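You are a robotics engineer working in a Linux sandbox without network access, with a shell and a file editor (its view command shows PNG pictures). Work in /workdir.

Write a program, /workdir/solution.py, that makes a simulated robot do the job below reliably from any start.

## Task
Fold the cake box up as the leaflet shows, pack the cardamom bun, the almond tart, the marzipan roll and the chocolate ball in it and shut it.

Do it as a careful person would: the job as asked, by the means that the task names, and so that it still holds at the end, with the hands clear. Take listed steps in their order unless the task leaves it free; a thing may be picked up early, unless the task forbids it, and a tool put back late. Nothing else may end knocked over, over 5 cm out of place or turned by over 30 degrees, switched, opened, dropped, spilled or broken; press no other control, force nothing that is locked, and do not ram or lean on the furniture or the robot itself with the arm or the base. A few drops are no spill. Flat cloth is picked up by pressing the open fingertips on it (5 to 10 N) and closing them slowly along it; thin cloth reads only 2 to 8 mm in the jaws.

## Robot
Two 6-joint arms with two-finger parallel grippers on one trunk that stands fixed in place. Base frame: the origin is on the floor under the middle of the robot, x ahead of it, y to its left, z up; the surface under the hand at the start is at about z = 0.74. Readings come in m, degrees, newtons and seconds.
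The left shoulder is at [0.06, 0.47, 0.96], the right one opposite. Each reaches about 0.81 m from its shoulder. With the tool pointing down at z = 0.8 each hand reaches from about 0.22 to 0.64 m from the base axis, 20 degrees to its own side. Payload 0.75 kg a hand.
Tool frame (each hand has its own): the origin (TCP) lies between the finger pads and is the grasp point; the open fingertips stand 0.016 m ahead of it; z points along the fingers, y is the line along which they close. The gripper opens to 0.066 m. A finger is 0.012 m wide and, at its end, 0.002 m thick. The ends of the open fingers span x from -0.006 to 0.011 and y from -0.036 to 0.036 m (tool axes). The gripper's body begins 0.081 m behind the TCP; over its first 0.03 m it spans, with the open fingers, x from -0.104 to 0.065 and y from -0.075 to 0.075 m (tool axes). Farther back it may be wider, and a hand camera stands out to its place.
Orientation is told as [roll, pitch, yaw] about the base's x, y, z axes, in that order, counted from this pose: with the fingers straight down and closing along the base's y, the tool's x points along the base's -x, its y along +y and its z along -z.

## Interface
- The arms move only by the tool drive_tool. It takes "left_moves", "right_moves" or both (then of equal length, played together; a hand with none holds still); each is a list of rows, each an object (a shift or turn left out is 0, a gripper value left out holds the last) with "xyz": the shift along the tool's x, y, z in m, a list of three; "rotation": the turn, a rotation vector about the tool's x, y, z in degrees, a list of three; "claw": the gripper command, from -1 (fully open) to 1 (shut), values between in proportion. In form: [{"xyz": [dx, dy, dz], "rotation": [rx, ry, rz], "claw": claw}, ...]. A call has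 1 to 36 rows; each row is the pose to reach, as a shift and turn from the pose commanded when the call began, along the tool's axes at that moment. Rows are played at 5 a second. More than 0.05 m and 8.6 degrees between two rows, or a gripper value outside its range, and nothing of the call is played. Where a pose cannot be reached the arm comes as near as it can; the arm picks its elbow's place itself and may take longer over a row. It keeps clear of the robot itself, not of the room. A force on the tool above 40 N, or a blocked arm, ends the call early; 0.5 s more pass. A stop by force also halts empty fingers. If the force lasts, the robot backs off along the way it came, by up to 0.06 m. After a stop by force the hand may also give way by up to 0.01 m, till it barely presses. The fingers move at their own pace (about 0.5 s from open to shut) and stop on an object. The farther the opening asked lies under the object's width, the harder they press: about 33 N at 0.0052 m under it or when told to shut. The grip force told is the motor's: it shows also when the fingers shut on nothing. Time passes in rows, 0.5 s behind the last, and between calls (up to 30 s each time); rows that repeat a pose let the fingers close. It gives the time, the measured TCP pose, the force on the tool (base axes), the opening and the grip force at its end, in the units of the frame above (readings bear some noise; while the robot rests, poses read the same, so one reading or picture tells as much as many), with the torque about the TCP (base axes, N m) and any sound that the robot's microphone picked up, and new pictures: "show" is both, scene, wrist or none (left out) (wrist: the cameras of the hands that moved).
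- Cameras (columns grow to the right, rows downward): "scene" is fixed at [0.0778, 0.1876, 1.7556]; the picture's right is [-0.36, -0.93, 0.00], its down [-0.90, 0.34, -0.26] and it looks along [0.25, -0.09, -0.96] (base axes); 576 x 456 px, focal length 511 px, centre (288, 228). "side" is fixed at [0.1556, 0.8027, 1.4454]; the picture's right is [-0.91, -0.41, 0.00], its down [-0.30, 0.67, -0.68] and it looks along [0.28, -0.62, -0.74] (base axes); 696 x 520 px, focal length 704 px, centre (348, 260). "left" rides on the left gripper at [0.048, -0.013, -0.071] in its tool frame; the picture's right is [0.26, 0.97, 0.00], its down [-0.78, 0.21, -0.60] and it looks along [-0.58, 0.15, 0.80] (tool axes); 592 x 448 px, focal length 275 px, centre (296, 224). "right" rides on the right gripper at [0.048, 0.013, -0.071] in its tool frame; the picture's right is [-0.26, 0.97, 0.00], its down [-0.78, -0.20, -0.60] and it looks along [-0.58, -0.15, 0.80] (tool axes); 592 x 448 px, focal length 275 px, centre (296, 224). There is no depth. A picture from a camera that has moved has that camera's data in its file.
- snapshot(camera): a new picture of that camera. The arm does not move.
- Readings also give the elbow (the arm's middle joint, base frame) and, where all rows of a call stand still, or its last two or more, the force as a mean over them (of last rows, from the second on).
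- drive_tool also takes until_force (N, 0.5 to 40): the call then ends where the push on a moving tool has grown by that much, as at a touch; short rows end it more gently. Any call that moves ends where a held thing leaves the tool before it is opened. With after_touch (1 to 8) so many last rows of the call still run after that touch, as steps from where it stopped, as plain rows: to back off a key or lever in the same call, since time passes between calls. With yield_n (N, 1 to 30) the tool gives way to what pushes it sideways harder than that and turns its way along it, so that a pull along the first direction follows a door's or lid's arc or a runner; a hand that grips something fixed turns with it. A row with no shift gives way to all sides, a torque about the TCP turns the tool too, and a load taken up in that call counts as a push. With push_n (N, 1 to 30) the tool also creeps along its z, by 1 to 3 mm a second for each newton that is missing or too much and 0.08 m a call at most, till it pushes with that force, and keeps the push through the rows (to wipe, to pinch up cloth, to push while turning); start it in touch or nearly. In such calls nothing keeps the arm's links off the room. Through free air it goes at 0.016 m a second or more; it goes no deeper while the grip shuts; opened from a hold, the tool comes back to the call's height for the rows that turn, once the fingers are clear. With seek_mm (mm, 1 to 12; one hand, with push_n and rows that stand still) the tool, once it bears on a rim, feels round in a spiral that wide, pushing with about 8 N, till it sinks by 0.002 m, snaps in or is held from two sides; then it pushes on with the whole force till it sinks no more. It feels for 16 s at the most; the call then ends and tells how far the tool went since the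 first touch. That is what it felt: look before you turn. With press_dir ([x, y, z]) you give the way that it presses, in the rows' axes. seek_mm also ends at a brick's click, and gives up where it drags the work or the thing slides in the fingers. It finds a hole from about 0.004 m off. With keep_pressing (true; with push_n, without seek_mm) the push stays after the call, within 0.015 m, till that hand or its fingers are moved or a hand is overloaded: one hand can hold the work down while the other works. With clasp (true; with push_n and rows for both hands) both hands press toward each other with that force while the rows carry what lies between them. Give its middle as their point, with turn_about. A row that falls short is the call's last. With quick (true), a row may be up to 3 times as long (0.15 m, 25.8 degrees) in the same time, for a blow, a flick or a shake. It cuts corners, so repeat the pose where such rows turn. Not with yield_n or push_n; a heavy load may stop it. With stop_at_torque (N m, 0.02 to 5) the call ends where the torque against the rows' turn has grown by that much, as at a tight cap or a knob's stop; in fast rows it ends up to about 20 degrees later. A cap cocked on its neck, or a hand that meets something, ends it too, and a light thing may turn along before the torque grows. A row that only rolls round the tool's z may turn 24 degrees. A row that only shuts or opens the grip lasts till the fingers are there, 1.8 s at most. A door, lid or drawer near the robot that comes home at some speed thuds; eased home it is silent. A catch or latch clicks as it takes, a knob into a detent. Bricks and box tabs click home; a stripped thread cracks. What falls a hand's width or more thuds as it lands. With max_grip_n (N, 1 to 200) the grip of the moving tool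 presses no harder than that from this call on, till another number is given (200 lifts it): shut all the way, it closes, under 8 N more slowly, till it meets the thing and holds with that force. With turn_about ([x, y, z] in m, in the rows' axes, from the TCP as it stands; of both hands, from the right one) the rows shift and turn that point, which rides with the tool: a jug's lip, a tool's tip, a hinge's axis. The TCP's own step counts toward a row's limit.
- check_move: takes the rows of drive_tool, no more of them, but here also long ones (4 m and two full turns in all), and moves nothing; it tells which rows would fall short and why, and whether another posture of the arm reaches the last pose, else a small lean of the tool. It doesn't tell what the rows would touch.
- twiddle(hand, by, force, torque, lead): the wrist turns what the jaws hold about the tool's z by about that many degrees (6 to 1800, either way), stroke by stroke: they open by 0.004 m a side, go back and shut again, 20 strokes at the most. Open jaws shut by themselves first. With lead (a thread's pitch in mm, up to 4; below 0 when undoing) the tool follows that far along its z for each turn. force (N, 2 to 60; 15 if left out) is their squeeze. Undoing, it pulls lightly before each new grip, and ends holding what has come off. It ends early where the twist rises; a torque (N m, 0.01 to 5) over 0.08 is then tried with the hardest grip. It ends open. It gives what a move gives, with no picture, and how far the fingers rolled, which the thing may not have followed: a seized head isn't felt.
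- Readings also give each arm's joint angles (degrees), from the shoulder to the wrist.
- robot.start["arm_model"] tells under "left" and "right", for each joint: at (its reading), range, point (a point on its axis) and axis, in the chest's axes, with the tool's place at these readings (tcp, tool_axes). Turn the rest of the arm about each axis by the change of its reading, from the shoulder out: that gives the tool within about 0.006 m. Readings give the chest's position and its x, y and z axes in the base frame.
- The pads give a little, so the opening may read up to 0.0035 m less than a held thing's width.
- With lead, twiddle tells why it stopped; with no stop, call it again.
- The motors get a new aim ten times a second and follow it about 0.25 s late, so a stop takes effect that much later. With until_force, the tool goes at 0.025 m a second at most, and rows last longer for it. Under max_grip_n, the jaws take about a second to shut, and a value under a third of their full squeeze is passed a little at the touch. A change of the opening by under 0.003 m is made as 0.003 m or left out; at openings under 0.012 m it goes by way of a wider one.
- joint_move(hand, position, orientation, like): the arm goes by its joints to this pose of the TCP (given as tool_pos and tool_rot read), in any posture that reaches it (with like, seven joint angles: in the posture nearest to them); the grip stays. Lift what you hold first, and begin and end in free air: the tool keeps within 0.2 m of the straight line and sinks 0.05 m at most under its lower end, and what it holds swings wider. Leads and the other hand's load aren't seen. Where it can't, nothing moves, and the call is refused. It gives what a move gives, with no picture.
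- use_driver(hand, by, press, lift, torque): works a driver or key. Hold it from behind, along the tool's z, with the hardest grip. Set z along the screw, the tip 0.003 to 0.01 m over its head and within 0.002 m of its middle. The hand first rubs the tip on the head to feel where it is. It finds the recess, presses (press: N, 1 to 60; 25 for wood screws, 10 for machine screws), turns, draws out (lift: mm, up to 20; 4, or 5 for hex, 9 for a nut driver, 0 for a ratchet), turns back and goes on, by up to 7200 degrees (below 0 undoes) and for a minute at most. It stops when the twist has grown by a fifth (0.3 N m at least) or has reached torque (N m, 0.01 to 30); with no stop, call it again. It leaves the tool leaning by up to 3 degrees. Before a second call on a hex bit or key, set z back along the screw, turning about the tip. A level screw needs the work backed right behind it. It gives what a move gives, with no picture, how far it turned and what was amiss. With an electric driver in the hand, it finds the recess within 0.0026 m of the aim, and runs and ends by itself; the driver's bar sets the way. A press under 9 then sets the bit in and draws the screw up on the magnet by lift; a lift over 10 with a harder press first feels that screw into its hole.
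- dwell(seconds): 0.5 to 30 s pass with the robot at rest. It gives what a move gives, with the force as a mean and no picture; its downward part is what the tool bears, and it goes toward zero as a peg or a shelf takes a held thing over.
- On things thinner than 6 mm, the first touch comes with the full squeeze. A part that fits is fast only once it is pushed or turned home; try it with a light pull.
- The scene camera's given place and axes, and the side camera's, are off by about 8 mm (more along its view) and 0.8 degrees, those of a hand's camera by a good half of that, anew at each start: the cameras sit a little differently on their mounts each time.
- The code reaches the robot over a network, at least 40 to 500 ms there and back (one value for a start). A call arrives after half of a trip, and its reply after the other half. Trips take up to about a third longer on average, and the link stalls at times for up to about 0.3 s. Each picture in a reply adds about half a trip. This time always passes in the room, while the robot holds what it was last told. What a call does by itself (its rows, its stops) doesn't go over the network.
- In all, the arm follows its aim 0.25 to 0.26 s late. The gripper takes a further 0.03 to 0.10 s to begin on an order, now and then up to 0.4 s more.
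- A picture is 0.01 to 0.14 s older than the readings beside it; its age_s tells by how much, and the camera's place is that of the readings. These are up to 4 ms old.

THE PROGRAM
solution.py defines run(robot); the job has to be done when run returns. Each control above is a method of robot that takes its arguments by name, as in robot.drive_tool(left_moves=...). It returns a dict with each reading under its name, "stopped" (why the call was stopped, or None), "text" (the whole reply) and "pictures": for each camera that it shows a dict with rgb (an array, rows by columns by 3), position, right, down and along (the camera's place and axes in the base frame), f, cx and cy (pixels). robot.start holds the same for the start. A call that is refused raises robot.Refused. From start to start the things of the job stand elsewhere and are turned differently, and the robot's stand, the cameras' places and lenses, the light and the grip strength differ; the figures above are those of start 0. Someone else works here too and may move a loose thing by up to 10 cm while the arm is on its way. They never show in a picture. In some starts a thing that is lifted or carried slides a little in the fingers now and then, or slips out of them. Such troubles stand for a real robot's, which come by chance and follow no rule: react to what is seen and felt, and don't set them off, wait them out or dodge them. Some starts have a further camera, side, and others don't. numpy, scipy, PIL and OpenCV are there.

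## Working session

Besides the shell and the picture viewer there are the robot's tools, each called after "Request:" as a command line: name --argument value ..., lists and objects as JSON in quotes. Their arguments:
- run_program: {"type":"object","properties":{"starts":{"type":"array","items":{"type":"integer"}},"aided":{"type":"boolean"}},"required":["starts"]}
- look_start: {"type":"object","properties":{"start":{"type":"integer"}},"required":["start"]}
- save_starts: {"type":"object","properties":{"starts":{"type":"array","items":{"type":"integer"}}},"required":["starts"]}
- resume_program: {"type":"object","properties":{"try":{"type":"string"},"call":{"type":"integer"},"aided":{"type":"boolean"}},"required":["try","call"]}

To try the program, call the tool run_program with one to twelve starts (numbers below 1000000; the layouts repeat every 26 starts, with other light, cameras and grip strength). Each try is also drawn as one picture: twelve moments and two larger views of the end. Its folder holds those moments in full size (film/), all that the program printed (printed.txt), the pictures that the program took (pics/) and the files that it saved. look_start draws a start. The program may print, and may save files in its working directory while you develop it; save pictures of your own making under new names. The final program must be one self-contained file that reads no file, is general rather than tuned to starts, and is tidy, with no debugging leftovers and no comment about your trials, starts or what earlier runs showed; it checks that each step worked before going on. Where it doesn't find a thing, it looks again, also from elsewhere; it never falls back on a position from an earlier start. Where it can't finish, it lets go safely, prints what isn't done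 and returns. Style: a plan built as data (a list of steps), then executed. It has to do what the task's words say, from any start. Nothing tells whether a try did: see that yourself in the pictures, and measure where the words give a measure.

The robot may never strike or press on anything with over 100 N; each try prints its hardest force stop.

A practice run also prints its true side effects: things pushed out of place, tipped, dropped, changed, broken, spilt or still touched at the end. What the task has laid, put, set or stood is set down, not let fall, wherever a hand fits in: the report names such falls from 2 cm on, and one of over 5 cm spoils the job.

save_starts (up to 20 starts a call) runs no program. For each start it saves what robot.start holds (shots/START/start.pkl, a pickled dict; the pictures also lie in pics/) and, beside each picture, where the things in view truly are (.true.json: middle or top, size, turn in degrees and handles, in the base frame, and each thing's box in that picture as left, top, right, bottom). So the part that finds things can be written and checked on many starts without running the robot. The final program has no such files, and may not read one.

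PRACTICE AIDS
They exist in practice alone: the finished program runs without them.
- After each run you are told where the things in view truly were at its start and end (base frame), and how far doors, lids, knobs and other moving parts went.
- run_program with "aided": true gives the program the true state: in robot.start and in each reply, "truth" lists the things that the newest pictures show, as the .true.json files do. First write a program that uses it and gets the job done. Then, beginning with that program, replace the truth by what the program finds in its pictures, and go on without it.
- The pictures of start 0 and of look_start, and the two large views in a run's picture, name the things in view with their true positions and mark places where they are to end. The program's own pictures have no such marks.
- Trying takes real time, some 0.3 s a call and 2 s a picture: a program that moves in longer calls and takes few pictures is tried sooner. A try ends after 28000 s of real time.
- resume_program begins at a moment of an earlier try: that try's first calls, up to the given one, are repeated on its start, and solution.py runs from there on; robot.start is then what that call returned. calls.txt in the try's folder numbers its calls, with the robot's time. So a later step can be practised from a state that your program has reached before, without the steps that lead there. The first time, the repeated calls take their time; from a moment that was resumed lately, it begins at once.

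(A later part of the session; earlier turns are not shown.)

```bash
cd /workdir; cat fin/a_geom.py fin/b_box.py
```

```text
"""Fold the cake box as the leaflet shows, pack the four cakes in it and shut it.

The job is the list PLAN at the end of this file. Every step acts, looks at the result with the
cameras and tries again if it fell short. World places are in metres; places on the box are in
millimetres in its own frame (origin in the middle of its floor, x to its right side, y to its
lid, z up). Angles are in degrees, except those of the arms' joints.
"""
import copy
import re
from collections import namedtuple
from contextlib import suppress
from functools import partial
from itertools import product

import cv2
import numpy as np
from scipy.optimize import least_squares
from scipy.spatial.transform import Rotation

TABLE = 0.74
UP = np.array([0.0, 0.0, 1.0])
DOWNWARD = np.diag([-1.0, 1.0, -1.0])


class Failed(Exception):
    """A step cannot be finished."""


class Moved(Failed):
    """The box is not where it was last seen."""


class Unreachable(Failed):
    """A pose is out of the arm's reach; nothing of that move was played."""


# ---------------------------------------------------------------------------------- geometry

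def unit(v):
    v = np.asarray(v, float)
    return v / (np.linalg.norm(v, axis=-1, keepdims=True) + 1e-12)


def polar(angle):
    return np.array([np.cos(np.radians(angle)), np.sin(np.radians(angle))])


def cos(angle):
    return np.cos(np.radians(angle))


def sin(angle):
    return np.sin(np.radians(angle))


def heading(v):
    return np.degrees(np.arctan2(v[1], v[0]))


def ramp(start, end, steps):
    return np.linspace(start, end, steps + 1)[1:]


def turn(vector):
    """The matrix of a rotation vector."""
    return cv2.Rodrigues(np.radians(np.array(vector, float)))[0]


def turn_of(matrix):
    """The rotation vector of a matrix."""
    return Rotation.from_matrix(matrix).as_rotvec(degrees=True)


def about(axis, radians):
    i, j = (axis + 1) % 3, (axis + 2) % 3
    matrix = np.eye(3)
    matrix[i, i] = matrix[j, j] = np.cos(radians)
    matrix[j, i] = np.sin(radians)
    matrix[i, j] = -matrix[j, i]
    return matrix


def leaning(toward, angle, spin):
    """Tool axes: the fingers lean by angle toward one heading and close along the heading spin."""
    return turn([angle * sin(toward), -angle * cos(toward), 0]) @ turn([0, 0, spin - 90]) @ DOWNWARD


# -------------------------------------------------------------------------------- kinematics

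SHOULDER = {'left': np.array([0.06, 0.47, 0.96]), 'right': np.array([0.06, -0.47, 0.96])}
JOINT_SIGN = {'left': np.array([-1, 1, 1, -1, 1, -1]), 'right': np.ones(6)}
UPPER_ARM = np.array([0.05955, 0.0, 0.3])
FOREARM, HAND = 0.3, 0.1998
FLANGE = np.array([[0.0, 0, 1], [0, 1, 0], [-1, 0, 0]])
JOINT_LOW = np.radians([-175, -104, 2, -175, -105, -175])
JOINT_HIGH = np.radians([175, 70, 178, 175, 126, 175])
DEAD_BAND = np.radians([0.17, 1.1, 0.45, 0.25, 0.4, 0.3])
STIFFNESS = np.array([43, 215, 215, 10.4, 37, 10.4])
TIP = np.array([0.0032, 0.0, 0.016])
JAWS = 66


def links(q):
    """Axes of the waist, forearm, wrist and hand, and the elbow and wrist from the shoulder."""
    waist = about(2, q[0])
    forearm = waist @ about(1, q[1] + q[2] - np.pi / 2)
    wrist = forearm @ about(0, q[3])
    elbow = waist @ about(1, q[1]) @ UPPER_ARM
    return waist, forearm, wrist, wrist @ about(1, q[4]), elbow, elbow + FOREARM * forearm[:, 0]


def forward(hand, q):
    *_, last, _, wrist_at = links(q)
    axes = last @ about(0, q[5]) @ FLANGE
    return SHOULDER[hand] + wrist_at + HAND * axes[:, 2], axes


def jacobian(q):
    waist, forearm, wrist, last, elbow_at, wrist_at = links(q)
    axes = np.array([UP, waist[:, 1], waist[:, 1], forearm[:, 0], wrist[:, 1], last[:, 0]])
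    points = np.array([np.zeros(3), np.zeros(3), elbow_at, wrist_at, wrist_at, wrist_at])
    return np.vstack([np.cross(axes, wrist_at + HAND * last[:, 0] - points).T, axes.T])


def inverse(hand, place, axes, near):
    """The joint angles nearest to near that put the TCP there, or None."""
    wrist = place - HAND * axes[:, 2] - SHOULDER[hand]
    span, upper = np.linalg.norm(wrist), np.linalg.norm(UPPER_ARM)
    if span > upper + FOREARM - 1e-4:
        return None
    crank = np.arctan2(UPPER_ARM[0], UPPER_ARM[2])
    q1 = np.arctan2(wrist[1], wrist[0])
    q2 = (np.arctan2(np.hypot(*wrist[:2]), wrist[2]) - crank
          - np.arccos((upper ** 2 + span ** 2 - FOREARM ** 2) / (2 * upper * span)))
    q3 = np.pi + crank - np.arccos((upper ** 2 + FOREARM ** 2 - span ** 2) / (2 * upper * FOREARM))
    m = (about(2, q1) @ about(1, q2 + q3 - np.pi / 2)).T @ axes @ FLANGE.T
    both = [np.array([q1, q2, q3, np.arctan2(s * m[1, 0], -s * m[2, 0]),
                      s * np.arccos(np.clip(m[0, 0], -1, 1)), np.arctan2(s * m[0, 1], s * m[0, 2])])
            for s in (1, -1)]
    return min(both, key=lambda q: np.abs(q - near)[3:] @ [1, 9, 1])


def joint_errors(calibration, q):
    """True minus read joint angles: fixed offsets, and sag under the arm's own weight."""
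    waist, forearm, wrist, last, elbow_at, wrist_at = links(q)
    hand = 0.096 * last[:, 0]
    lower = hand + 0.96 * (wrist_at - elbow_at) + 0.135 * forearm[:, 0]
    loads = ((lower + 2.24 * elbow_at, waist[:, 1]), (lower, waist[:, 1]),
             (hand, forearm[:, 0]), (hand, wrist[:, 1]))
    weight = [9.81 * (moment[0] * axis[1] - moment[1] * axis[0]) for moment, axis in loads]
    return calibration[6:12] + calibration[12:18] * np.array([0, *weight, 0])


# ---------------------------------------------------------------------------------- pictures

def white_balance(rgb):
    """Gains that take out a camera's colour cast, from a picture that shows much of the wooden table."""
    colours = cv2.GaussianBlur(rgb.astype('f4'), (0, 0), 1.5).reshape(-1, 3)
    colours = colours[(colours[:, 0] > 90) & (colours[:, 0] < 245)]
    if len(colours) < 5000:
        return np.ones(3, 'f4')
    tints = colours / colours[:, :1]
    wood = tints[tints[:, 2] < 1.15 * np.percentile(tints[:, 2], 10)]
    return np.float32(np.clip([1, 0.785, 0.54] / np.median(wood, 0), 0.75, 1.25))


class Picture:
    """A picture with its camera's pose, and the maps that the fits read."""

    def __init__(self, camera, data, gains, q=None):
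        self.camera, self.q, self.rgb = camera, q, data['rgb']
        self.focal, self.centre = data['f'], np.array([data['cx'], data['cy']]) - 0.5
        self.place = np.array(data['position'], float)
        self.axes = unit([data['right'], data['down'], data['along']]).T
        self.image = image = cv2.GaussianBlur(self.rgb * gains, (0, 0), 0.7)
        bright, blueness = image.max(2), (image[..., 2] + 2) / (image[..., 0] + 2)
        dark = (bright < 0.36 * np.percentile(bright, 97)) & (blueness > 0.68) | (bright < 40)
        square = np.ones((7, 7), 'u1')
        self.robot = cv2.dilate(cv2.morphologyEx(dark.astype('u1'), cv2.MORPH_OPEN, square), square) > 0
        self.wood = (blueness < 0.65) & ~self.robot
        self.tones = np.dstack([np.maximum(image[..., 2] - 0.35 * image[..., 0], 0), blueness])
        self.tones[self.robot] = np.nan

    def project(self, points, place=None, axes=None):
        """Pixels of world points; those behind the camera fall far outside."""
        seen = (points - (self.place if place is None else place)) @ (self.axes if axes is None else axes)
        depth = seen[..., 2:]
        return np.where(depth > 0.02, self.centre + self.focal * seen[..., :2] / np.maximum(depth, 0.02), -999.0)

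    def shows(self, pixels):
        return ((pixels > 3) & (pixels < np.array(self.rgb.shape[1::-1]) - 4)).all(-1)

    def top_view(self, image, grid, height=TABLE):
        """An image of this picture laid out on a level grid of world points."""
        return sample(image, self.project(np.dstack([grid, np.full(grid.shape[:2], height)])))


def sample(image, pixels):
    """The image at a table of pixels, NaN outside it."""
    image, pixels = np.asarray(image, 'f4'), pixels.astype('f4')
    if not pixels.size:
        return np.zeros(pixels.shape[:2] + image.shape[2:], 'f4')
    return np.concatenate([cv2.remap(image, pixels[i:i + 30000], None, cv2.INTER_LINEAR, borderValue=(np.nan,) * 4)
                           for i in range(0, len(pixels), 30000)])


def across(image, pixels, normals, steps):
    return sample(image, pixels[:, None] + normals[:, None] * steps[:, None])


def card_ends(tones, gap):
    """From 0 to 1, how plainly card gives way to wood or to a cut edge along these profiles."""
    inside, outside = tones[:, :-gap], tones[:, gap:]
    darker = (inside[..., 0] - outside[..., 0]) / (inside[..., 0] + 15) / 0.45
    browner = (inside[..., 1] - outside[..., 1]) / 0.2
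    return (0.45 * np.clip(darker, 0, 1) + 0.55 * np.clip(browner, 0, 1)) * (inside[..., 1] > 0.6)


def votes(picture, pixels, normals, offsets, slack, due):
    """Support for outline points moved along their normals by each row of offsets (pixels)."""
    reach = int(min(np.abs(offsets).max(initial=0), 70) + slack) + 1
    ends = card_ends(across(picture.tones, pixels, normals, np.arange(-reach - 2.0, reach + 3)), 4)
    if not ends.size:
        return np.zeros(offsets.shape, 'f4')
    wide = cv2.dilate(np.nan_to_num(ends), np.ones((1, 2 * int(slack) + 1), 'u1'))
    ends = np.where(np.isnan(ends), 0, cv2.blur(wide, (2 * int(slack / 2 + 0.5) + 1, 1)) - 0.25 * due[:, None])
    columns = np.clip(offsets + (reach + 0.5), 0, 2 * reach).astype('i4')
    return ends.astype('f4').ravel()[columns + np.arange(len(ends), dtype='i4') * ends.shape[1]]


def peak_middles(slopes, peaks, steps):
    """The middle of the given peak in each row of slopes, in the measure of steps."""
    near = np.clip(peaks[:, None] + np.arange(-3, 4), 0, len(steps) - 1)
    weights = np.maximum(np.take_along_axis(slopes, near, 1), 0) ** 2
    return (weights * steps[near]).sum(1) / (weights.sum(1) + 1e-9)


def find_edges(picture, pixels, normals, reach):
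    """The nearest edge of card along each normal, whether there is one, and whether the view is clear."""
    steps = np.arange(-reach - 2, reach + 2.01, 0.5)
    tones = across(picture.tones, pixels, normals, steps)
    ends = card_ends(tones, 8)
    slope = np.nan_to_num(tones[:, 3:-5, 0] - tones[:, 5:-3, 0])
    steps, rows = steps[4:-4], np.arange(len(pixels))
    best = (np.nan_to_num(ends) * np.maximum(slope, 0) * np.exp(-0.5 * (steps / reach) ** 2)).argmax(1)
    found = pixels + normals * peak_middles(slope, best, steps)[:, None]
    return found, ends[rows, best] > 0.25, ~np.isnan(ends).any(1)


def shifted(place, axes, change, pivot):
    """A camera's pose after a small shift (m) and turn (rad) about a pivot; takes many at once."""
    turns = Rotation.from_rotvec(change[..., 3:]).as_matrix()
    return pivot + turns @ (place - pivot) + change[..., :3], turns @ axes


# ----------------------------------------------------------------------------- the box's model

Panel = namedtuple('Panel', 'name parent pivot axis outline')


def box_panels():
    """The blank's panels; each hangs on its parent by a crease, and its outline runs anticlockwise."""
    def whole(half):
        return half + [(-x, y) for x, y in half[::-1]]

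    ear = [(94.9, 73.3), (143, 73.3), (143, 113.2), (132.9, 133.5), (94.9, 133.5)]
    wing = [(86.3, 136), (96.3, 138), (105, 143.5), (114, 153), (122, 165), (132.4, 185.5), (132.4, 249.1),
            (88, 266.6), (86.3, 266.6)]
    panels = [
        Panel('floor', None, (0, 0), (0, 0), whole([(91.4, -76.5), (91.4, 76.6)])),
        Panel('front wall', 'floor', (0, -76.5), (-1, 0), whole([(93.3, -129.7), (93.3, -82), (91.8, -76.5)])),
        Panel('wall top', 'front wall', (0, -129.7), (-1, 0), whole([(89, -136.4), (89.2, -129.7)])),
        Panel('inner wall', 'wall top', (0, -136.4), (-1, 0),
              whole([(32.5, -188), (35, -191), (67.3, -191), (69.8, -188), (86.2, -188), (89, -136.4)])),
        Panel('back wall', 'floor', (0, 76.6), (1, 0), whole([(91.8, 76.6), (91.8, 130)])),
        Panel('lid', 'back wall', (0, 130), (1, 0), whole([(86.3, 130), (86.3, 273)])),
        Panel('flap', 'lid', (0, 273), (1, 0), whole([(82.5, 273), (70.8, 318.3)]))]
    for side, sx in (('right', 1), ('left', -1)):
        def mirrored(outline, sy=1):
            return [(sx * x, sy * y) for x, y in outline][::sx * sy]
        panels += [
            Panel(side + ' side', 'floor', (sx * 91.4, 0), (0, -sx),
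                  mirrored([(91.4, -73.3), (144.9, -73.3), (144.9, 73.3), (91.4, 73.3)])),
            Panel(side + ' front ear', side + ' side', (0, -73.3), (-1, 0), mirrored(ear, -1)),
            Panel(side + ' back ear', side + ' side', (0, 73.3), (1, 0), mirrored(ear)),
            Panel(side + ' wing', 'lid', (sx * 86.3, 0), (0, -sx), mirrored(wing))]
    return panels


PANELS = box_panels()
INDEX = {panel.name: i for i, panel in enumerate(PANELS)}
BOUNDS = np.array([[np.min(p.outline, 0), np.max(p.outline, 0)] for p in PANELS]) / 1000
MIDDLE, HALF_THICK = 0.0014, 0.0012

# A state of the box is x, y (mm), yaw and these angles. The inner wall's is shared by the two
# creases beside the wall top.
CREASES = [panel.name for panel in PANELS if panel.name not in ('floor', 'wall top')]
SLOT = {name: 3 + i for i, name in enumerate(CREASES)}


def outline_points(spacing=7):
    """Points on both faces along all edges: panel, place, tangent, face, the panel across a crease or -1."""
    loops = [(i, panel.outline) for i, panel in enumerate(PANELS)]
    loops += [(0, [(x, -72.3), (x, -68), (x + 36.5, -68), (x + 36.5, -72.3)]) for x in (32.3, -68.8)]
    found = []
    for i, loop in loops:
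        creases = [(INDEX[p.parent] if j == i else j, p) for j, p in enumerate(PANELS)
                   if p.parent and i in (j, INDEX[p.parent])]
        for a, b in zip(np.array(loop, float), np.roll(loop, -1, 0)):
            length, tangent = np.linalg.norm(b - a), unit(b - a)
            other = next((j for j, p in creases
                          if all(abs((end - p.pivot) @ p.axis[::-1]) < 0.1 for end in (a, b))), -1)
            count = int(length / spacing + 0.3)
            for k in range(count):
                place = (a + tangent * (1.5 + (length - 3) * (k + 0.5) / count)) / 1000
                for face in (-1, 1) if other < 0 else (-1,):
                    found.append((i, [*place, MIDDLE + face * HALF_THICK], [*tangent, 0], face, other))
    return [np.array(column) for column in zip(*found)]


EDGE_PANEL, EDGE_PLACE, EDGE_TANGENT, EDGE_FACE, EDGE_ACROSS = outline_points()


def edges_on(names):
    """Which outline points lie on these panels or on any that hang on them."""
    found = set(names) | ({'wall top'} if 'inner wall' in names else set())
    for panel in PANELS:
        if panel.parent in found:
            found.add(panel.name)
    return np.isin(EDGE_PANEL, [INDEX[name] for name in found])


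def panel_poses(states):
    """Axes and origins of all panels, for a stack of states."""
    axes = np.empty((len(states), len(PANELS), 3, 3))
    origins = np.empty((len(states), len(PANELS), 3))
    axes[:, 0] = Rotation.from_rotvec(states[:, 2:3] * UP, degrees=True).as_matrix()
    origins[:, 0, :2], origins[:, 0, 2] = states[:, :2] / 1000, TABLE
    for i, panel in enumerate(PANELS[1:], 1):
        shared = panel.name in ('wall top', 'inner wall')
        angles = states[:, SLOT['inner wall']] / 2 if shared else states[:, SLOT[panel.name]]
        fold = Rotation.from_rotvec(angles[:, None] * [*panel.axis, 0], degrees=True).as_matrix()
        pivot, parent = np.array([*np.divide(panel.pivot, 1000), MIDDLE]), INDEX[panel.parent]
        axes[:, i] = axes[:, parent] @ fold
        origins[:, i] = origins[:, parent] + np.einsum('kij,kj->ki', axes[:, parent], pivot - fold @ pivot)
    return axes, origins


def panel_corners(state):
    axes, origins = panel_poses(state[None])
    return [origins[0, i] + np.divide(panel.outline, 1000) @ axes[0, i, :, :2].T for i, panel in enumerate(PANELS)]


def edge_places(poses, which=slice(None)):
    axes, origins = (part[:, EDGE_PANEL[which]] for part in poses)
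    return origins + np.einsum('knij,nj->kni', axes, EDGE_PLACE[which])


def edge_pixels(picture, places, tangents, place=None, axes=None):
    """Pixels of outline points, and their normals pointing off the card."""
    pixels = picture.project(places, place, axes)
    along = unit(picture.project(places + 0.001 * tangents, place, axes) - pixels)
    return pixels, np.stack([-along[..., 1], along[..., 0]], -1)


Outline = namedtuple('Outline', 'row point places tangents due')


def outline_in(picture, states, which=None):
    """The outline points that the picture would show, for each row of states.

    Those on a face turned to the camera are due to show as an edge, unless only more card lies beside them.
    """
    which = np.arange(len(EDGE_PANEL)) if which is None else np.flatnonzero(which)
    axes, origins = poses = panel_poses(states)
    eye = np.einsum('kpji,kpj->kpi', axes, picture.place - origins) - MIDDLE * UP
    panel, other, face = EDGE_PANEL[which], EDGE_ACROSS[which], EDGE_FACE[which]
    facing = eye[:, panel, 2] * face > 0
    cut_shows = ((eye[:, panel] - EDGE_PLACE[which]) * np.cross(EDGE_TANGENT[which], UP)).sum(-1) > 0
    places = edge_places(poses, which)
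    row, column = np.nonzero(np.where(other < 0, facing | cut_shows, facing & (eye[:, other, 2] > 0))
                             & picture.shows(picture.project(places)))
    places, clear, backed = places[row, column], np.ones(len(row), bool), np.zeros(len(row), bool)
    for i, (low, high) in enumerate(BOUNDS):
        local = np.einsum('ni,nij->nj', places - origins[row, i], axes[row, i]) - MIDDLE * UP
        share = local[:, 2] / (local[:, 2] - eye[row, i, 2] + 1e-12)
        cross = (local + share[:, None] * (eye[row, i] - local))[:, :2]
        met = (share < 1) & ((cross > low) & (cross < high)).all(1) & (panel[column] != i)
        clear &= ~(met & (share > 0))
        backed |= met & (other[column] != i)
    due = facing[row, column] & (~backed | cut_shows[row, column] & (other[column] < 0))
    row, column, point = row[clear], column[clear], which[column[clear]]
    tangents = np.einsum('nij,nj->ni', axes[row, panel[column]], EDGE_TANGENT[point]) * face[column, None]
    return Outline(row, point, places[clear], tangents, due[clear])


# --------------------------------------------------------------------------- fitting the box

def search(pictures, state, ranges, shift=0, spin=0, ignore=()):
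    """The best state on a grid: angles of some creases within ranges, and shifts and turns of the box."""
    coarse = max(2.5, shift / 5)
    steps = [np.arange(-round(span / step), round(span / step) + 1) * step
             for span, step in ((shift, coarse), (shift, coarse), (spin, coarse / 2))]
    changes = np.stack(np.meshgrid(*steps), -1).reshape(-1, 3).astype('f4')
    step = {'back wall': 1.5, 'lid': 1.5, 'front wall': 2.0}
    grid = np.meshgrid(*[np.arange(low, high + 0.1, max(step.get(name, 3), (high - low) / 45))
                         for name, (low, high) in ranges.items()])
    states = np.tile(state, (grid[0].size if ranges else 1, 1))
    for name, angles in zip(ranges, grid):
        states[:, SLOT[name]] = angles.ravel()
    moving, known = edges_on(ranges), ~edges_on(ignore)
    seen = outline_in(pictures[0], state[None]).places
    if not len(seen):
        return state
    pivot = np.average(seen, 0, np.linalg.norm(seen - pictures[0].place, axis=1) ** -3)
    score = (-0.02 * np.abs(states - state).sum(1)
             - 2 * ((changes / [shift + 1, shift + 1, spin + 1]) ** 2).sum(1)[:, None])
    for picture in pictures:
        for rows, which in ((states, moving & known), (state[None], ~moving & known)):
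            o = outline_in(picture, rows, which)
            pixels, normals = edge_pixels(picture, o.places, o.tangents)
            nudges = ([0.001, 0, 0], [0, 0.001, 0], np.cross(UP, o.places - pivot) * np.pi / 180)
            slopes = np.array([((picture.project(o.places + d) - pixels) * normals).sum(1) for d in nudges], 'f4')
            slack = 0.0006 * coarse * picture.focal / np.linalg.norm(pivot - picture.place)
            support = np.pad(votes(picture, pixels, normals, changes @ slopes, slack, o.due), ((0, 0), (1, 0)))
            by_row = np.diff(support.cumsum(1)[:, np.searchsorted(o.row, np.arange(len(rows) + 1))])
            score += by_row * (0.5 if picture.q is None else 1)
    change, row = np.unravel_index(score.argmax(), score.shape)
    best, (dx, dy, dyaw) = states[row], changes[change]
    best[:2] = (pivot * 1000 + turn([0, 0, dyaw]) @ ([*best[:2], 0] - pivot * 1000))[:2] + [dx, dy]
    best[2] += dyaw
    return best


Fit = namedtuple('Fit', 'state doubt match edges')


def refine(pictures, state, spread):
    """Least squares on the edges. The first picture sets the frame; the others may sit a little off."""
    prior, count = state.copy(), len(state)
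    slack = [np.repeat([0.0004, 0.002] if i == 0 else [0.0012, 0.003], 3) for i in range(len(pictures))]
    scale = np.concatenate([spread, *slack])
    x = np.zeros(len(scale))
    for reach in (5, 4, 3, 2, 2):
        normal, gradient = np.eye(len(x)), x.copy()
        state = prior + (x * scale)[:count]
        poses = panel_poses(state + np.vstack([np.zeros(count), np.eye(count) * 0.01]))
        expected, matched = [], []
        for i, picture in enumerate(pictures):
            own = slice(count + 6 * i, count + 6 * i + 6)
            changes = (x * scale)[own] + np.vstack([np.zeros(6), np.eye(6) * 1e-5])
            pivot = picture.place if picture.q is not None else np.array([*prior[:2] / 1000, TABLE])
            eyes, axes = shifted(picture.place, picture.axes, changes, pivot)
            o = outline_in(picture, state[None])
            places = edge_places(poses, o.point)
            pixels, normals = edge_pixels(picture, o.places, o.tangents, eyes[0], axes[0])
            found, ok, clear = find_edges(picture, pixels, normals, reach if picture.q is not None else 2)
            slopes = np.zeros((len(x), len(pixels)))
            slopes[:count] = ((picture.project(places[1:], eyes[0], axes[0]) - pixels) * normals).sum(-1) / 0.01
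            slopes[own] = ((picture.project(o.places, eyes[1:, None], axes[1:]) - pixels) * normals).sum(-1) / 1e-5
            slopes *= scale[:, None]
            error = ((pixels - found) * normals).sum(1)
            weight = ok * clear * np.where(o.due, 1, 0.3) / (1 + (error / (0.35 * reach)) ** 2)
            normal += (slopes * weight) @ slopes.T
            gradient += slopes @ (weight * error)
            expected.append(np.sum(o.due & clear))
            matched.append(o.point[o.due & clear & ok & (np.abs(error) < 1.5)])
        x -= np.linalg.solve(normal, gradient)
    doubt = (np.sqrt(np.diag(np.linalg.inv(normal))) * scale)[:count]
    edges = np.bincount(EDGE_PANEL[np.concatenate(matched)], minlength=len(PANELS))
    return Fit(prior + (x * scale)[:count], doubt, len(matched[0]) / max(expected[0], 25), edges)


def fit_box(pictures, state, free=(), shift=10, spin=5):
    """Fit the box to pictures. free: groups of creases that may have moved, each as {name: range}."""
    before, names = state, [name for group in free for name in group]
    if free and len(free[0]) == 1:
        state = search(pictures, state, free[0], shift, spin, [name for name in names if name not in free[0]])
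    else:
        state = search(pictures, state, {}, shift, spin, names)
    for group in free:
        state = search(pictures, state, group)
    spread = np.r_[4, 4, 2, np.where(np.abs(state[3:]) > 2, 1.0, 0.15)]
    spread[[SLOT[name] for name in names]] = 6
    fit = refine(pictures, state, spread)
    unseen = (spread > 5) & (fit.doubt > 3.5)
    fit.state[unseen] = before[unseen]
    return fit


def bare_share(picture, state):
    """How much of the place where the box should be shows the table instead."""
    mask = np.zeros(picture.wood.shape, 'u1')
    for corners in panel_corners(state):
        cv2.fillPoly(mask, [np.round(picture.project(corners)).astype('i4')], 1)
    mask = cv2.erode(mask, np.ones((5, 5), 'u1')) > 0
    return picture.wood[mask].sum() / max(1, (~picture.robot)[mask].sum())


def locate_camera(picture, state, pivot, spread):
    """The pose from which a picture shows the flat blank, weights for errors in it, and the share of edges found."""
    spread, random = np.repeat(spread, 3), np.random.default_rng(0)
    start, change = (picture.place, picture.axes), np.zeros(6)
    picture = copy.copy(picture)
    for width, slack in ((1, 5), (0.5, 4), (0.25, 2.5), (0.1, 1.5), (0, 4), (0, 3), (0, 2)):
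        eyes, axes = shifted(*start, change + np.vstack([np.zeros(6), np.diag(spread) / 100]), pivot)
        picture.place, picture.axes = eyes[0], axes[0]
        o = outline_in(picture, state[None], EDGE_FACE > 0)
        pixels, normals = edge_pixels(picture, o.places, o.tangents)
        slopes = ((picture.project(o.places, eyes[1:, None], axes[1:]) - pixels) * normals).sum(-1) * 100
        if width:
            tries = np.vstack([np.zeros(6), random.normal(size=(4000, 6)) * width])
            score = votes(picture, pixels, normals, (tries @ slopes).astype('f4'), slack, o.due).sum(1)
            change += spread * tries[np.argmax(score - ((tries + change / spread) ** 2).sum(1))]
        else:
            found, ok, clear = find_edges(picture, pixels, normals, slack)
            error = ((pixels - found) * normals).sum(1)
            weighed = slopes * ok * clear / (1 + (error / (0.35 * slack)) ** 2)
            change -= spread * np.linalg.solve(np.eye(6) + weighed @ slopes.T, change / spread + weighed @ error)
    doubt = np.linalg.inv(1e-3 * np.eye(6) + 0.3 * weighed @ slopes.T) * np.outer(spread, spread)
    weights = np.linalg.inv(np.linalg.cholesky(doubt + np.diag(np.repeat([0.0005, 0.003], 3) ** 2)))
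    match = np.sum(ok & clear & (np.abs(error) < 1.2)) / max(clear.sum(), 40)
    return *shifted(*start, change, pivot), weights, match
```

```bash
cd /workdir; cat fin/c_arm.py
```

```text
# ------------------------------------------------------------------------------ moving the arms

# Where the fingertips are to be. place is that of the point lying offset mm along the tool's y
# from the middle between them; claw is the opening to ask for (mm); force is to act on the world.
Aim = namedtuple('Aim', 'place axes claw force offset', defaults=(None, np.zeros(3), 0))
Drive = namedtuple('Drive', 'aim q lag command')


def raised(aim, height):
    return aim._replace(place=aim.place + height * UP, force=np.zeros(3))


def between(start, end, share):
    """A pose on the straight way between two."""
    return (start[0] + (end[0] - start[0]) * share, start[1] @ turn(turn_of(start[1].T @ end[1]) * share))


def steps_between(start, end, shift, swing):
    far, wide = np.linalg.norm(end[0] - start[0]), np.linalg.norm(turn_of(start[1].T @ end[1]))
    return max(1, int(np.ceil(max(far / shift, wide / swing) - 1e-6)))


class Arm:
    """One arm. Its joints are soft and stick, so each command leads the aim by what they will lack."""

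    def __init__(self, hand, reply):
        self.hand, self.calibration, self.sliding, self.q = hand, np.zeros(18), np.zeros(6), None
        self.read(reply)
        self.restart()

    def read(self, reply):
        def reading(name):
            return np.array(reply[f'{self.hand}_{name}'], float)

        rough = np.radians(reading('joint angles')[[0, 1, 3, 4, 5, 6]]) * JOINT_SIGN[self.hand]
        axes = Rotation.from_euler('xyz', reading('tool_rot'), degrees=True).as_matrix() @ DOWNWARD
        q = inverse(self.hand, reading('tool_pos'), axes, rough)
        if q is None or np.abs(q - rough).max() > 0.004:
            q = rough
        if self.q is not None:
            self.sliding = np.clip(self.sliding + (q - self.q) / np.radians(0.12), -1, 1)
        self.q, self.force, self.torque = q, reading('ft_force'), reading('ft_torque')
        self.width, self.squeeze = 1000 * float(reading('width')), float(reading('finger_force'))

    def restart(self):
        """Aim at where the arm is, as the robot itself does after a stop."""
        self.bias = np.zeros(6)
        self.drive = Drive(Aim(*self.tips()), self.q, np.zeros(6), forward(self.hand, self.q))

    def calibrate(self, calibration):
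        self.calibration = calibration
        self.drive = self.drive._replace(aim=Aim(*self.tips(self.drive.q)))

    @property
    def aim(self):
        return self.drive.aim._replace(claw=None)

    def tips(self, q=None):
        """The true place of the middle between the fingertips, and the tool's axes."""
        q = self.q if q is None else q
        place, axes = forward(self.hand, q + joint_errors(self.calibration, q))
        return place + axes @ TIP, axes

    def finger(self, sign):
        place, axes = self.tips()
        return place + axes[:, 1] * sign * self.width / 2000

    def borne(self):
        """The force with which the hand bears down, less the joints' friction."""
        lever = jacobian(self.q)[:3, 1]
        return (lever @ self.force + 2 * self.sliding[1] + 0.9 * self.sliding[2]) / lever[2]

    def joints(self, aim, near=None):
        place = aim.place - aim.axes @ (TIP + [0, aim.offset / 1000, 0])
        q = inverse(self.hand, place, aim.axes, self.drive.q if near is None else near)
        if q is not None:
            q = q - joint_errors(self.calibration, q)
        if q is None or (q < JOINT_LOW).any() or (q > JOINT_HIGH).any():
            raise Unreachable(f'the {self.hand} hand does not reach {np.round(aim.place, 2)}')
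        return q

    def reaches(self, *aims):
        try:
            return all(abs(self.joints(aim)[4]) > 0.2 for aim in aims)
        except Unreachable:
            return False

    def plan(self, aims, speed, swing):
        """One Drive for each row on the way through these aims."""
        drives = [self.drive]
        for aim in aims:
            last = drives[-1].aim
            start = (last.place + last.axes[:, 1] * (aim.offset - last.offset) / 1000, last.axes)
            for share in ramp(0, 1, steps_between(start, aim, speed / 1000, swing)):
                force = last.force + (np.array(aim.force, float) - last.force) * share
                drives.append(self.follow(drives[-1], Aim(*between(start, aim, share), aim.claw, force, aim.offset)))
        return drives[1:]

    def follow(self, last, aim):
        q = self.joints(aim, last.q)
        lag = np.clip(last.lag + 4 * (q - last.q), -DEAD_BAND, DEAD_BAND)
        lever = aim.axes @ (TIP + [0, aim.offset / 1000, 0])
        give = jacobian(q).T @ np.r_[aim.force, np.cross(lever, aim.force)] / STIFFNESS
        loaded = np.array([1, np.clip(1 + aim.force[2] / 28, 0.55, 1), 1, 1, 1, 1])
        command = np.clip(q + lag * loaded - self.bias + give, JOINT_LOW, JOINT_HIGH)
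        return Drive(aim, q, lag, forward(self.hand, command))


class Rig:
    """Both arms and the cameras."""

    def __init__(self, robot):
        self.robot, self.reply, self.clicks, self.scene_pose = robot, robot.start, 0, None
        self.arms = {hand: Arm(hand, robot.start) for hand in SHOULDER}
        self.gains = {camera: white_balance(data['rgb']) for camera, data in robot.start['pictures'].items()}

    def take(self, reply):
        self.reply = reply
        self.clicks += sum(line.count('click') for line in reply['text'].split('\n') if line.startswith('heard'))
        for arm in self.arms.values():
            arm.read(reply)

    def dwell(self, seconds):
        self.take(self.robot.dwell(seconds=seconds))

    def picture(self, camera):
        data = self.robot.snapshot(camera=camera)['pictures'][camera]
        picture = Picture(camera, data, self.gains[camera], self.arms[camera].q if camera in self.arms else None)
        if camera in self.arms:
            picture.place, picture.axes = camera_pose(camera, self.arms[camera].calibration, picture.q)
        elif self.scene_pose:
            picture.place, picture.axes = self.scene_pose
        return picture

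    def move(self, ways, speed=25, swing=5, hold=0, free=False, grip=None):
        """Take hands through lists of aims, at so many mm and degrees a row; False if a force stopped them.

        hold repeats the last row, grip limits the squeeze from now on, and in free air the arms
        learn from where they come to rest.
        """
        plans = {hand: self.arms[hand].plan(aims, speed, swing) for hand, aims in ways.items()}
        count = max(len(plan) for plan in plans.values()) + hold
        rows = [{hand: plan[min(i, len(plan) - 1)] for hand, plan in plans.items()} for i in range(count)]
        before = {hand: self.arms[hand].drive.q for hand in ways}
        for _ in range(count + 3):
            rows = rows[self.play(rows, {} if grip is None else {'max_grip_n': grip}):]
            if 'held' not in (self.reply['stopped'] or 'held'):
                for hand in ways:
                    self.arms[hand].restart()
                return False
            if not rows:
                break
        for hand in ways if free else ():
            arm = self.arms[hand]
            arm.bias += 0.4 * (np.abs(arm.drive.q - before[hand]) > DEAD_BAND) * (arm.q - arm.drive.q)
        return True

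    def play(self, rows, options):
        """Play as many of the rows as fit into one call, and tell how many are done."""
        start = {hand: self.arms[hand].drive.command for hand in rows[0]}
        last, moves, source = start, {f'{hand}_moves': [] for hand in start}, []
        for i, row in enumerate(rows):
            parts = max(steps_between(last[hand], drive.command, 0.049, 8.4) for hand, drive in row.items())
            if i and (len(source) + parts > 36 or any(steps_between(start[hand], drive.command, 9, 150) > 1
                                                      for hand, drive in row.items())):
                break
            for hand, drive in row.items():
                origin, axes = start[hand]
                claw = {} if drive.aim.claw is None else {'claw': float(np.clip(1 - 2 * drive.aim.claw / JAWS, -1, 1))}
                for share in ramp(0, 1, parts):
                    place, turned = between(last[hand], drive.command, share)
                    moves[f'{hand}_moves'].append({'xyz': (axes.T @ (place - origin)).tolist(),
                                                   'rotation': turn_of(axes.T @ turned).tolist(), **claw})
            last, source = {hand: drive.command for hand, drive in row.items()}, source + [i] * parts
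        if 'short' in self.robot.check_move(**moves)['text']:
            raise Unreachable(f'the {" or ".join(start)} hand would fall short')
        self.take(self.robot.drive_tool(**moves, **options))
        stop = re.search(r'row (\d+)', self.reply['stopped'] or '')
        done = source[min(int(stop[1]), len(source)) - 1] if stop else source[-1]
        for hand, drive in rows[done].items():
            arm = self.arms[hand]
            arm.drive = drive._replace(command=forward(hand, arm.q)) if self.reply['stopped'] else drive
        return done if self.reply['stopped'] else done + 1

    def arc(self, hand, start, end):
        """Aims on the way from one aim to another on which the joints turn evenly."""
        arm = self.arms[hand]
        first = arm.joints(start)
        last = arm.joints(end, first)
        count = int(np.abs(last - first).max() / 0.08) + 1
        return [Aim(*arm.tips(first + (last - first) * share), end.claw) for share in ramp(0, 1, count)]


class Bearing:
    """One hand bears on the work with a steady force while it goes through rows; pose makes a row an Aim."""

    def __init__(self, rig, hand, force, pose):
        self.rig, self.arm, self.force, self.pose = rig, rig.arms[hand], force, pose
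        self.asked, self.pull = 0.7 * force, np.zeros(3)

    def aims(self, rows):
        return [self.pose(row)._replace(force=self.pull - self.asked * UP) for row in rows]

    def trim(self, moved, gain=0.45):
        """Ask for more or less force after a move; tells how much was lacking."""
        if not moved:
            self.asked *= 0.75
            return self.force
        lack = min(self.force - self.arm.borne(), 1.5 * (32 - np.linalg.norm(self.arm.force)))
        self.asked = np.clip(self.asked + np.clip(lack * gain, -6, 6), 3, 50)
        return lack

    def go(self, rows, chunk=3, hold=0, gain=0.45, speed=40, grip=None):
        """Play rows a few at a time and trim the force in between."""
        for i in range(0, len(rows), chunk):
            way, last = {self.arm.hand: self.aims(rows[i:i + chunk])}, i + chunk >= len(rows)
            lack = self.trim(self.rig.move(way, speed, 8.01, hold * last, grip=grip), gain)
        return lack

    def build(self, row, done=bool):
        for gain in (0.9, 0.8, 0.6, 0.5, 0.5):
            if -3 < self.go([row], hold=1, gain=gain) < 3 or done():
                break
```

```bash
cd /workdir; cat fin/e_job.py
```

```text
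# ------------------------------------------------------------------------ looking and getting about

PARKING = {'left': Aim(np.array([0.30, 0.42, 0.98]), DOWNWARD, JAWS),
           'right': Aim(np.array([0.30, -0.35, 0.98]), DOWNWARD, JAWS)}


class Job:
    """The robot, with what it knows of the box and of the room on the table.

    loose lists the groups of creases that were worked since the last look, each as {name: range}.
    """

    def __init__(self, robot):
        self.rig = Rig(robot)
        self.arms, self.box, self.room = self.rig.arms, np.zeros(3 + len(CREASES)), None
        self.loose, self.packed, self.tray = [], {}, None

    def angle(self, name):
        return self.box[SLOT[name]]

    def expect(self, angles):
        for name, angle in angles.items():
            self.box[SLOT[name]] = angle

    def vector(self, x, y, z=0):
        return turn([0, 0, self.box[2]]) @ [x, y, z]

    def at(self, x, y, z):
        return np.r_[self.box[:2] / 1000, TABLE] + self.vector(x, y, z) / 1000

    def local(self, place):
        return 1000 * (place - self.at(0, 0, 0)) @ turn([0, 0, self.box[2]])

    def aim(self, place, toward, lean, spin, claw=None):
        """An Aim told in the box's frame."""
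        return Aim(self.at(*place), leaning(toward + self.box[2], lean, spin + self.box[2]), claw)

    def move(self, hand, aims, **how):
        return self.rig.move({hand: aims}, **how)

    def travel(self, hand, aim):
        """Bring a hand to an aim through free air, over whatever part of the box is in the way."""
        start, outline = self.arms[hand].aim, edge_places(panel_poses(self.box[None]))[0]
        line = np.linspace(start.place[:2], aim.place[:2], 12)
        near = np.linalg.norm(outline[:, None, :2] - line, axis=2).min(1) < 0.07
        height = outline[near, 2].max(initial=TABLE + 0.045) + 0.022
        first, last = (raised(end, max(0, height - end.place[2])) for end in (start, aim))
        way = [first] * int(height > start.place[2]) + self.rig.arc(hand, first, last) + [aim]
        if not self.move(hand, way, speed=40, swing=7.5, hold=1, free=True, grip=200):
            raise Failed(f'the {hand} hand met something on its way')

    def park(self, *hands):
        for hand in hands:
            if np.linalg.norm(self.arms[hand].aim.place - PARKING[hand].place) > 0.01:
                self.travel(hand, PARKING[hand])

    def ease(self, hand, aims, **how):
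        """A move that takes load off a hand: it is begun anew if the load that is still on stops it."""
        if not any(self.move(hand, aims, **how) for _ in range(3)):
            raise Failed(f'the {hand} hand is caught')

    def lift(self, hand, height=0.08):
        """Take the force off a hand and raise it."""
        aim = self.arms[hand].aim
        self.ease(hand, [raised(aim, 0), raised(aim, height)], hold=1)

    def let_go(self):
        """Free both hands from whatever they hold or bear on."""
        for hand, arm in self.arms.items():
            aim = raised(arm.aim, 0)._replace(claw=min(JAWS, arm.width + 14))
            if aim.place[2] < TABLE + 0.075 or arm.squeeze > 2:
                back = aim._replace(place=aim.place - 0.025 * aim.axes[:, 2])
                for way in ([aim, aim, back, raised(back, 0.07)], [aim, aim, raised(aim, 0.08)]):
                    with suppress(Failed):
                        self.ease(hand, way, speed=15, hold=1, grip=200)
                        break

    def find(self):
        """Find the box anywhere on the table: with the scene camera, or else from a hand held high."""
        self.park('left', 'right')
        state = find_box(self.rig.picture('scene'), self.box)
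        for y in (0.2, 0.05, 0.3):
            if state is None:
                self.travel('left', Aim(np.array([0.32, y, 1.02]), leaning(180, 10, 90), JAWS))
                state = find_box(self.rig.picture('left'), self.box)
        if state is None:
            raise Failed('the box is nowhere to be seen')
        self.box = state

    def fit(self, pictures):
        """Fit the box to pictures, searching wider where it doesn't fit well nearby; True if it fits."""
        best = fit_box(pictures, self.box, self.loose)
        if best.match < 0.75:
            wide = fit_box(pictures, self.box, self.loose, 30, 14)
            best = wide if wide.match > best.match + 0.08 else best
        if best.match > 0.5:
            self.box, self.loose = best.state, []
        return best.match > 0.5

    def look(self, view, earlier=()):
        """Measure the box from a view of the left hand."""
        if not self.arms['right'].aim.force.any():
            self.park('right')
        for _ in range(3):
            with suppress(Unreachable):
                self.travel('left', view())
            if self.fit([self.rig.picture('left'), *earlier, self.rig.picture('scene')]):
                return
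            if self.arms['right'].aim.force.any():
                self.lift('right')
            self.find()
            earlier = ()
        raise Failed('the box does not look as it should')

    def survey(self):
        self.look(lambda: self.aim((0, -20, 130), 0, 0, 0, JAWS))

    def glance(self, hand):
        """Check from just above that the box is still where it was, and true up its place."""
        fit = fit_box([self.rig.picture(hand)], self.box, shift=5, spin=2.5)
        if fit.match > 0.6:
            self.box[:3] = fit.state[:3]
            return
        scene = self.rig.picture('scene')
        if bare_share(scene, self.box) > 0.035 or np.abs(fit_box([scene], self.box).state - self.box)[:3].max() > 6:
            raise Moved('the box has been moved')

    def land(self, hand, target, height=0.07):
        """Set a hand down gently at target(), an Aim on the box."""
        self.travel(hand, raised(target(), height)._replace(claw=JAWS))
        self.glance(hand)
        hover = [raised(target(), height)] * int((JAWS - target().claw) / 20)
        self.move(hand, [*hover, raised(target(), 0.01)], hold=1, free=True)
        self.move(hand, [target()], speed=4)

    def hold_down(self, hand, place, toward, lean, spin, force, claw=0):
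        """Keep the box where it is with the fingertips of one hand."""
        def pose(_=None):
            return self.aim(place, toward, lean, spin, claw)
        self.land(hand, pose, 0.08)
        bearing = Bearing(self.rig, hand, force, pose)
        bearing.build(None)
        return bearing


# Each crease's middle, the heading toward its panel's free edge, and how far that is.
HINGES = {'right side': ((91.4, 0), 0, 53.5), 'left side': ((-91.4, 0), 180, 53.5),
          'right wing': ((86.3, 200), 0, 46.1), 'left wing': ((-86.3, 200), 180, 46.1),
          'flap': ((0, 273), 90, 45.3), 'inner wall': ((0, -136.4), -90, 51.6),
          'front wall': ((0, -76.5), -90, 61), 'back wall': ((0, 76.6), 90, 196)}


class Hinge:
    """A crease seen from its end: places and forces are (out, up), out being toward the free edge."""

    def __init__(self, job, name, shift=(0, 0), spin=None, slant=False):
        middle, self.outward, self.length = HINGES[name]
        self.job, self.name, self.middle, self.slant = job, name, np.add(middle, shift), slant
        self.spin = self.outward % 180 if spin is None else spin
        self.outer = 1 if cos(self.outward - self.spin) > 0 else -1

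    def aim(self, place, lean, claw=None, force=(0, 0), finger=0):
        """The fingers lean outward; finger is how far outward of their middle the placed point lies."""
        out = polar(self.outward)
        aim = self.job.aim((*self.middle + out * place[0], place[1]), self.outward, lean, self.spin, claw)
        axes = aim.axes @ turn([0, self.slant * self.outer * max(-7, lean / 4), 0])
        return Aim(aim.place, axes, claw, self.job.vector(*out * force[0], force[1]), self.outer * finger)

    def view(self):
        return self.aim((-85, 120), 22, JAWS)


# Fingertip places and tool directions (toward, lean, spin) from which each hand looks at the flat blank.
CALIBRATION_VIEWS = {
    'left': [((30, 150, 130), 0, 0, 0), ((40, 60, 110), -90, 30, 30), ((40, -60, 100), -60, 20, 90),
             ((0, 60, 110), 180, 25, 90), ((-40, 120, 130), 180, 15, 170), ((20, 200, 130), 90, 15, 140)],
    'right': [((40, -150, 130), 90, 20, 90), ((40, -60, 100), 70, 40, 130), ((0, -70, 110), 110, 35, 180),
              ((0, -100, 90), 90, 35, 60), ((-20, -170, 110), 90, 5, 170), ((-30, -160, 120), 120, 20, 0)]}


def calibrate(job):
    """Find the flat blank and use it as a target to learn where hands and cameras truly are."""
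    job.rig.scene_pose = None
    job.find()
    state, before, pictures = job.box.copy(), job.rig.picture('scene'), []
    for hand, views in CALIBRATION_VIEWS.items():
        job.box[:3] = np.clip(state[:3], (330, 100, -10), (400, 200 if hand == 'left' else 150, 10))
        for view in views:
            with suppress(Unreachable):
                job.travel(hand, job.aim(*view, JAWS))
                pictures.append(job.rig.picture(hand))
        job.park(hand)
    calibrations, job.box, count = fit_arms(pictures, state)
    scene, pivot = job.rig.picture('scene'), job.at(0, 0, 0)
    first, last = (locate_camera(picture, job.box, pivot, (0.015, 0.014)) for picture in (before, scene))
    corners = np.array([job.at(90, -130, 0), job.at(90, 130, 0)])
    drift = np.abs(scene.project(corners, *first[:2]) - scene.project(corners, *last[:2])).max()
    if count < 4 or min(first[-1], last[-1]) < 0.35 and max(first[-1], last[-1]) > 0.5 or drift > 2.5:
        raise Failed('the pictures of the blank do not agree')
    for hand, calibration in calibrations.items():
        job.arms[hand].calibrate(calibration)
    job.rig.scene_pose = scene.place, scene.axes = last[:2]
    job.room = free_room([scene, *pictures], job.box)


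# ---------------------------------------------------------------------------------- moving the box

# Where the box has to lie for some work: the best pose (x, y, yaw), the bounds within which the
# work can be done, and places on the table (box frame) that the hand needs for it.
Spot = namedtuple('Spot', 'home low high needs', defaults=((),))


def cramped(job, spot, poses):
    """For each pose of the box, how much (mm) it lacks of a safe distance from the leaflet and the tray."""
    outline = job.local(edge_places(panel_poses(job.box[None]))[0, ::3])
    x, y = np.vstack([outline[outline[:, 2] < 60, :2], np.reshape(spot.needs, (-1, 2))]).T
    c, s = cos(poses[:, 2:]), sin(poses[:, 2:])
    places = poses[:, None, :2] + np.dstack([c * x - s * y, s * x + c * y])
    return np.maximum(15 - np.nan_to_num(sample(job.room, cells(places / 1000)), nan=99).min(1), 0)


def clear_pose(job, spot):
    """The pose well within a spot's bounds that keeps the box best clear of other things."""
    steps = np.linspace(np.add(spot.low, (9, 9, 4)), np.subtract(spot.high, (9, 9, 4)), 9).T
    poses = np.vstack([spot.home, np.stack(np.meshgrid(*steps), -1).reshape(-1, 3)])
    return poses[np.argmin(6 * cramped(job, spot, poses) + np.abs(poses - spot.home) @ [1, 1, 3])]


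def drag(job, goal):
    """Slide the flat blank to a pose with a fingertip of each hand on it."""
    start = job.box.copy()

    def pin(place, lean, share):
        job.box[:3] = start[:3] + (goal - start[:3]) * share
        aim = job.aim((*place, 3), 90 - job.box[2], lean, 90, 0)
        job.box[:3] = start[:3]
        return aim

    def choose(hand, places, leans):
        for place, lean in product(places, leans):
            ends = [pin(place, lean, share) for share in (0, 1)]
            if min(end.place[0] for end in ends) > 0.275 and job.arms[hand].reaches(*ends, raised(ends[1], 0.08)):
                return place, lean
        raise Failed(f'the {hand} hand cannot get at the blank')

    pins = {'left': choose('left', [(0, 200), (70, 200), (70, 105), (70, 50), (120, 100), (120, 30)], [0]),
            'right': choose('right', [(0, -160), (70, -160)], [8, 15, 22, 29, 36])}
    holds = {hand: job.hold_down(hand, (*place, 3), 90 - job.box[2], lean, 90, 15)
             for hand, (place, lean) in pins.items()}
    start = job.box.copy()
    for hand, hold in holds.items():
        hold.pose = partial(pin, *pins[hand])
        hold.pull = 3 * unit(hold.pose(1).place - hold.pose(0).place)
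    for shares in np.minimum(ramp(0, 1.5, 24), 1).reshape(6, 4):
        moved = job.rig.move({hand: hold.aims(shares) for hand, hold in holds.items()}, speed=30)
        lags = [(hold.pose(shares[-1]).place - hold.arm.tips()[0]) * [1000, 1000, 0] for hold in holds.values()]
        for hold, lag in zip(holds.values(), lags):
            hold.trim(moved)
            hold.pull = np.clip(hold.pull + 0.2 * lag, -7, 7)
        if shares[-1] == 1 and np.abs(lags).max() < 5:
            break
    job.box[:3] = goal
    job.lift('left')
    job.lift('right')
    job.park('right')


def carry(job, goal, side='right'):
    """Take a standing side between the fingers, which sets it upright, and move the box by it."""
    hinge = Hinge(job, f'{side} side', spin=0)

    def astride():
        return hinge.aim((45 / np.tan(np.radians(job.angle(hinge.name))), 22), 0, 40)

    job.park('right')
    job.travel('left', raised(astride(), 0.06))
    job.glance('left')
    names = [hinge.name] + [f'{side} front ear'] * int(job.angle('front wall') > 20)
    job.loose = [{name: (job.angle(name) - 6, job.angle(name) + 18)} for name in names]
    job.move('left', [astride()], speed=15, hold=1, free=True)
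    job.move('left', [astride()._replace(claw=0)], hold=4, grip=20)
    job.box[:3] = goal
    job.move('left', [hinge.aim((0, 23), 0)], speed=15, swing=4, hold=1)
    opened = hinge.aim((0, 23), 0, 40)
    job.move('left', [opened, opened, raised(opened, 0.06)], speed=15, hold=1, grip=200)
    job.look(hinge.view)


def place(job, spot):
    """Bring the box to a spot, unless it is there."""
    for _ in range(3):
        pose, goal = job.box[:3], clear_pose(job, spot)
        now, best = cramped(job, spot, np.array([pose, goal]))
        if (pose >= spot.low).all() and (pose <= spot.high).all() and now < best + 10:
            return
        if job.angle('right side') > 48:
            carry(job, goal)
        else:
            drag(job, goal)
            job.survey()
```

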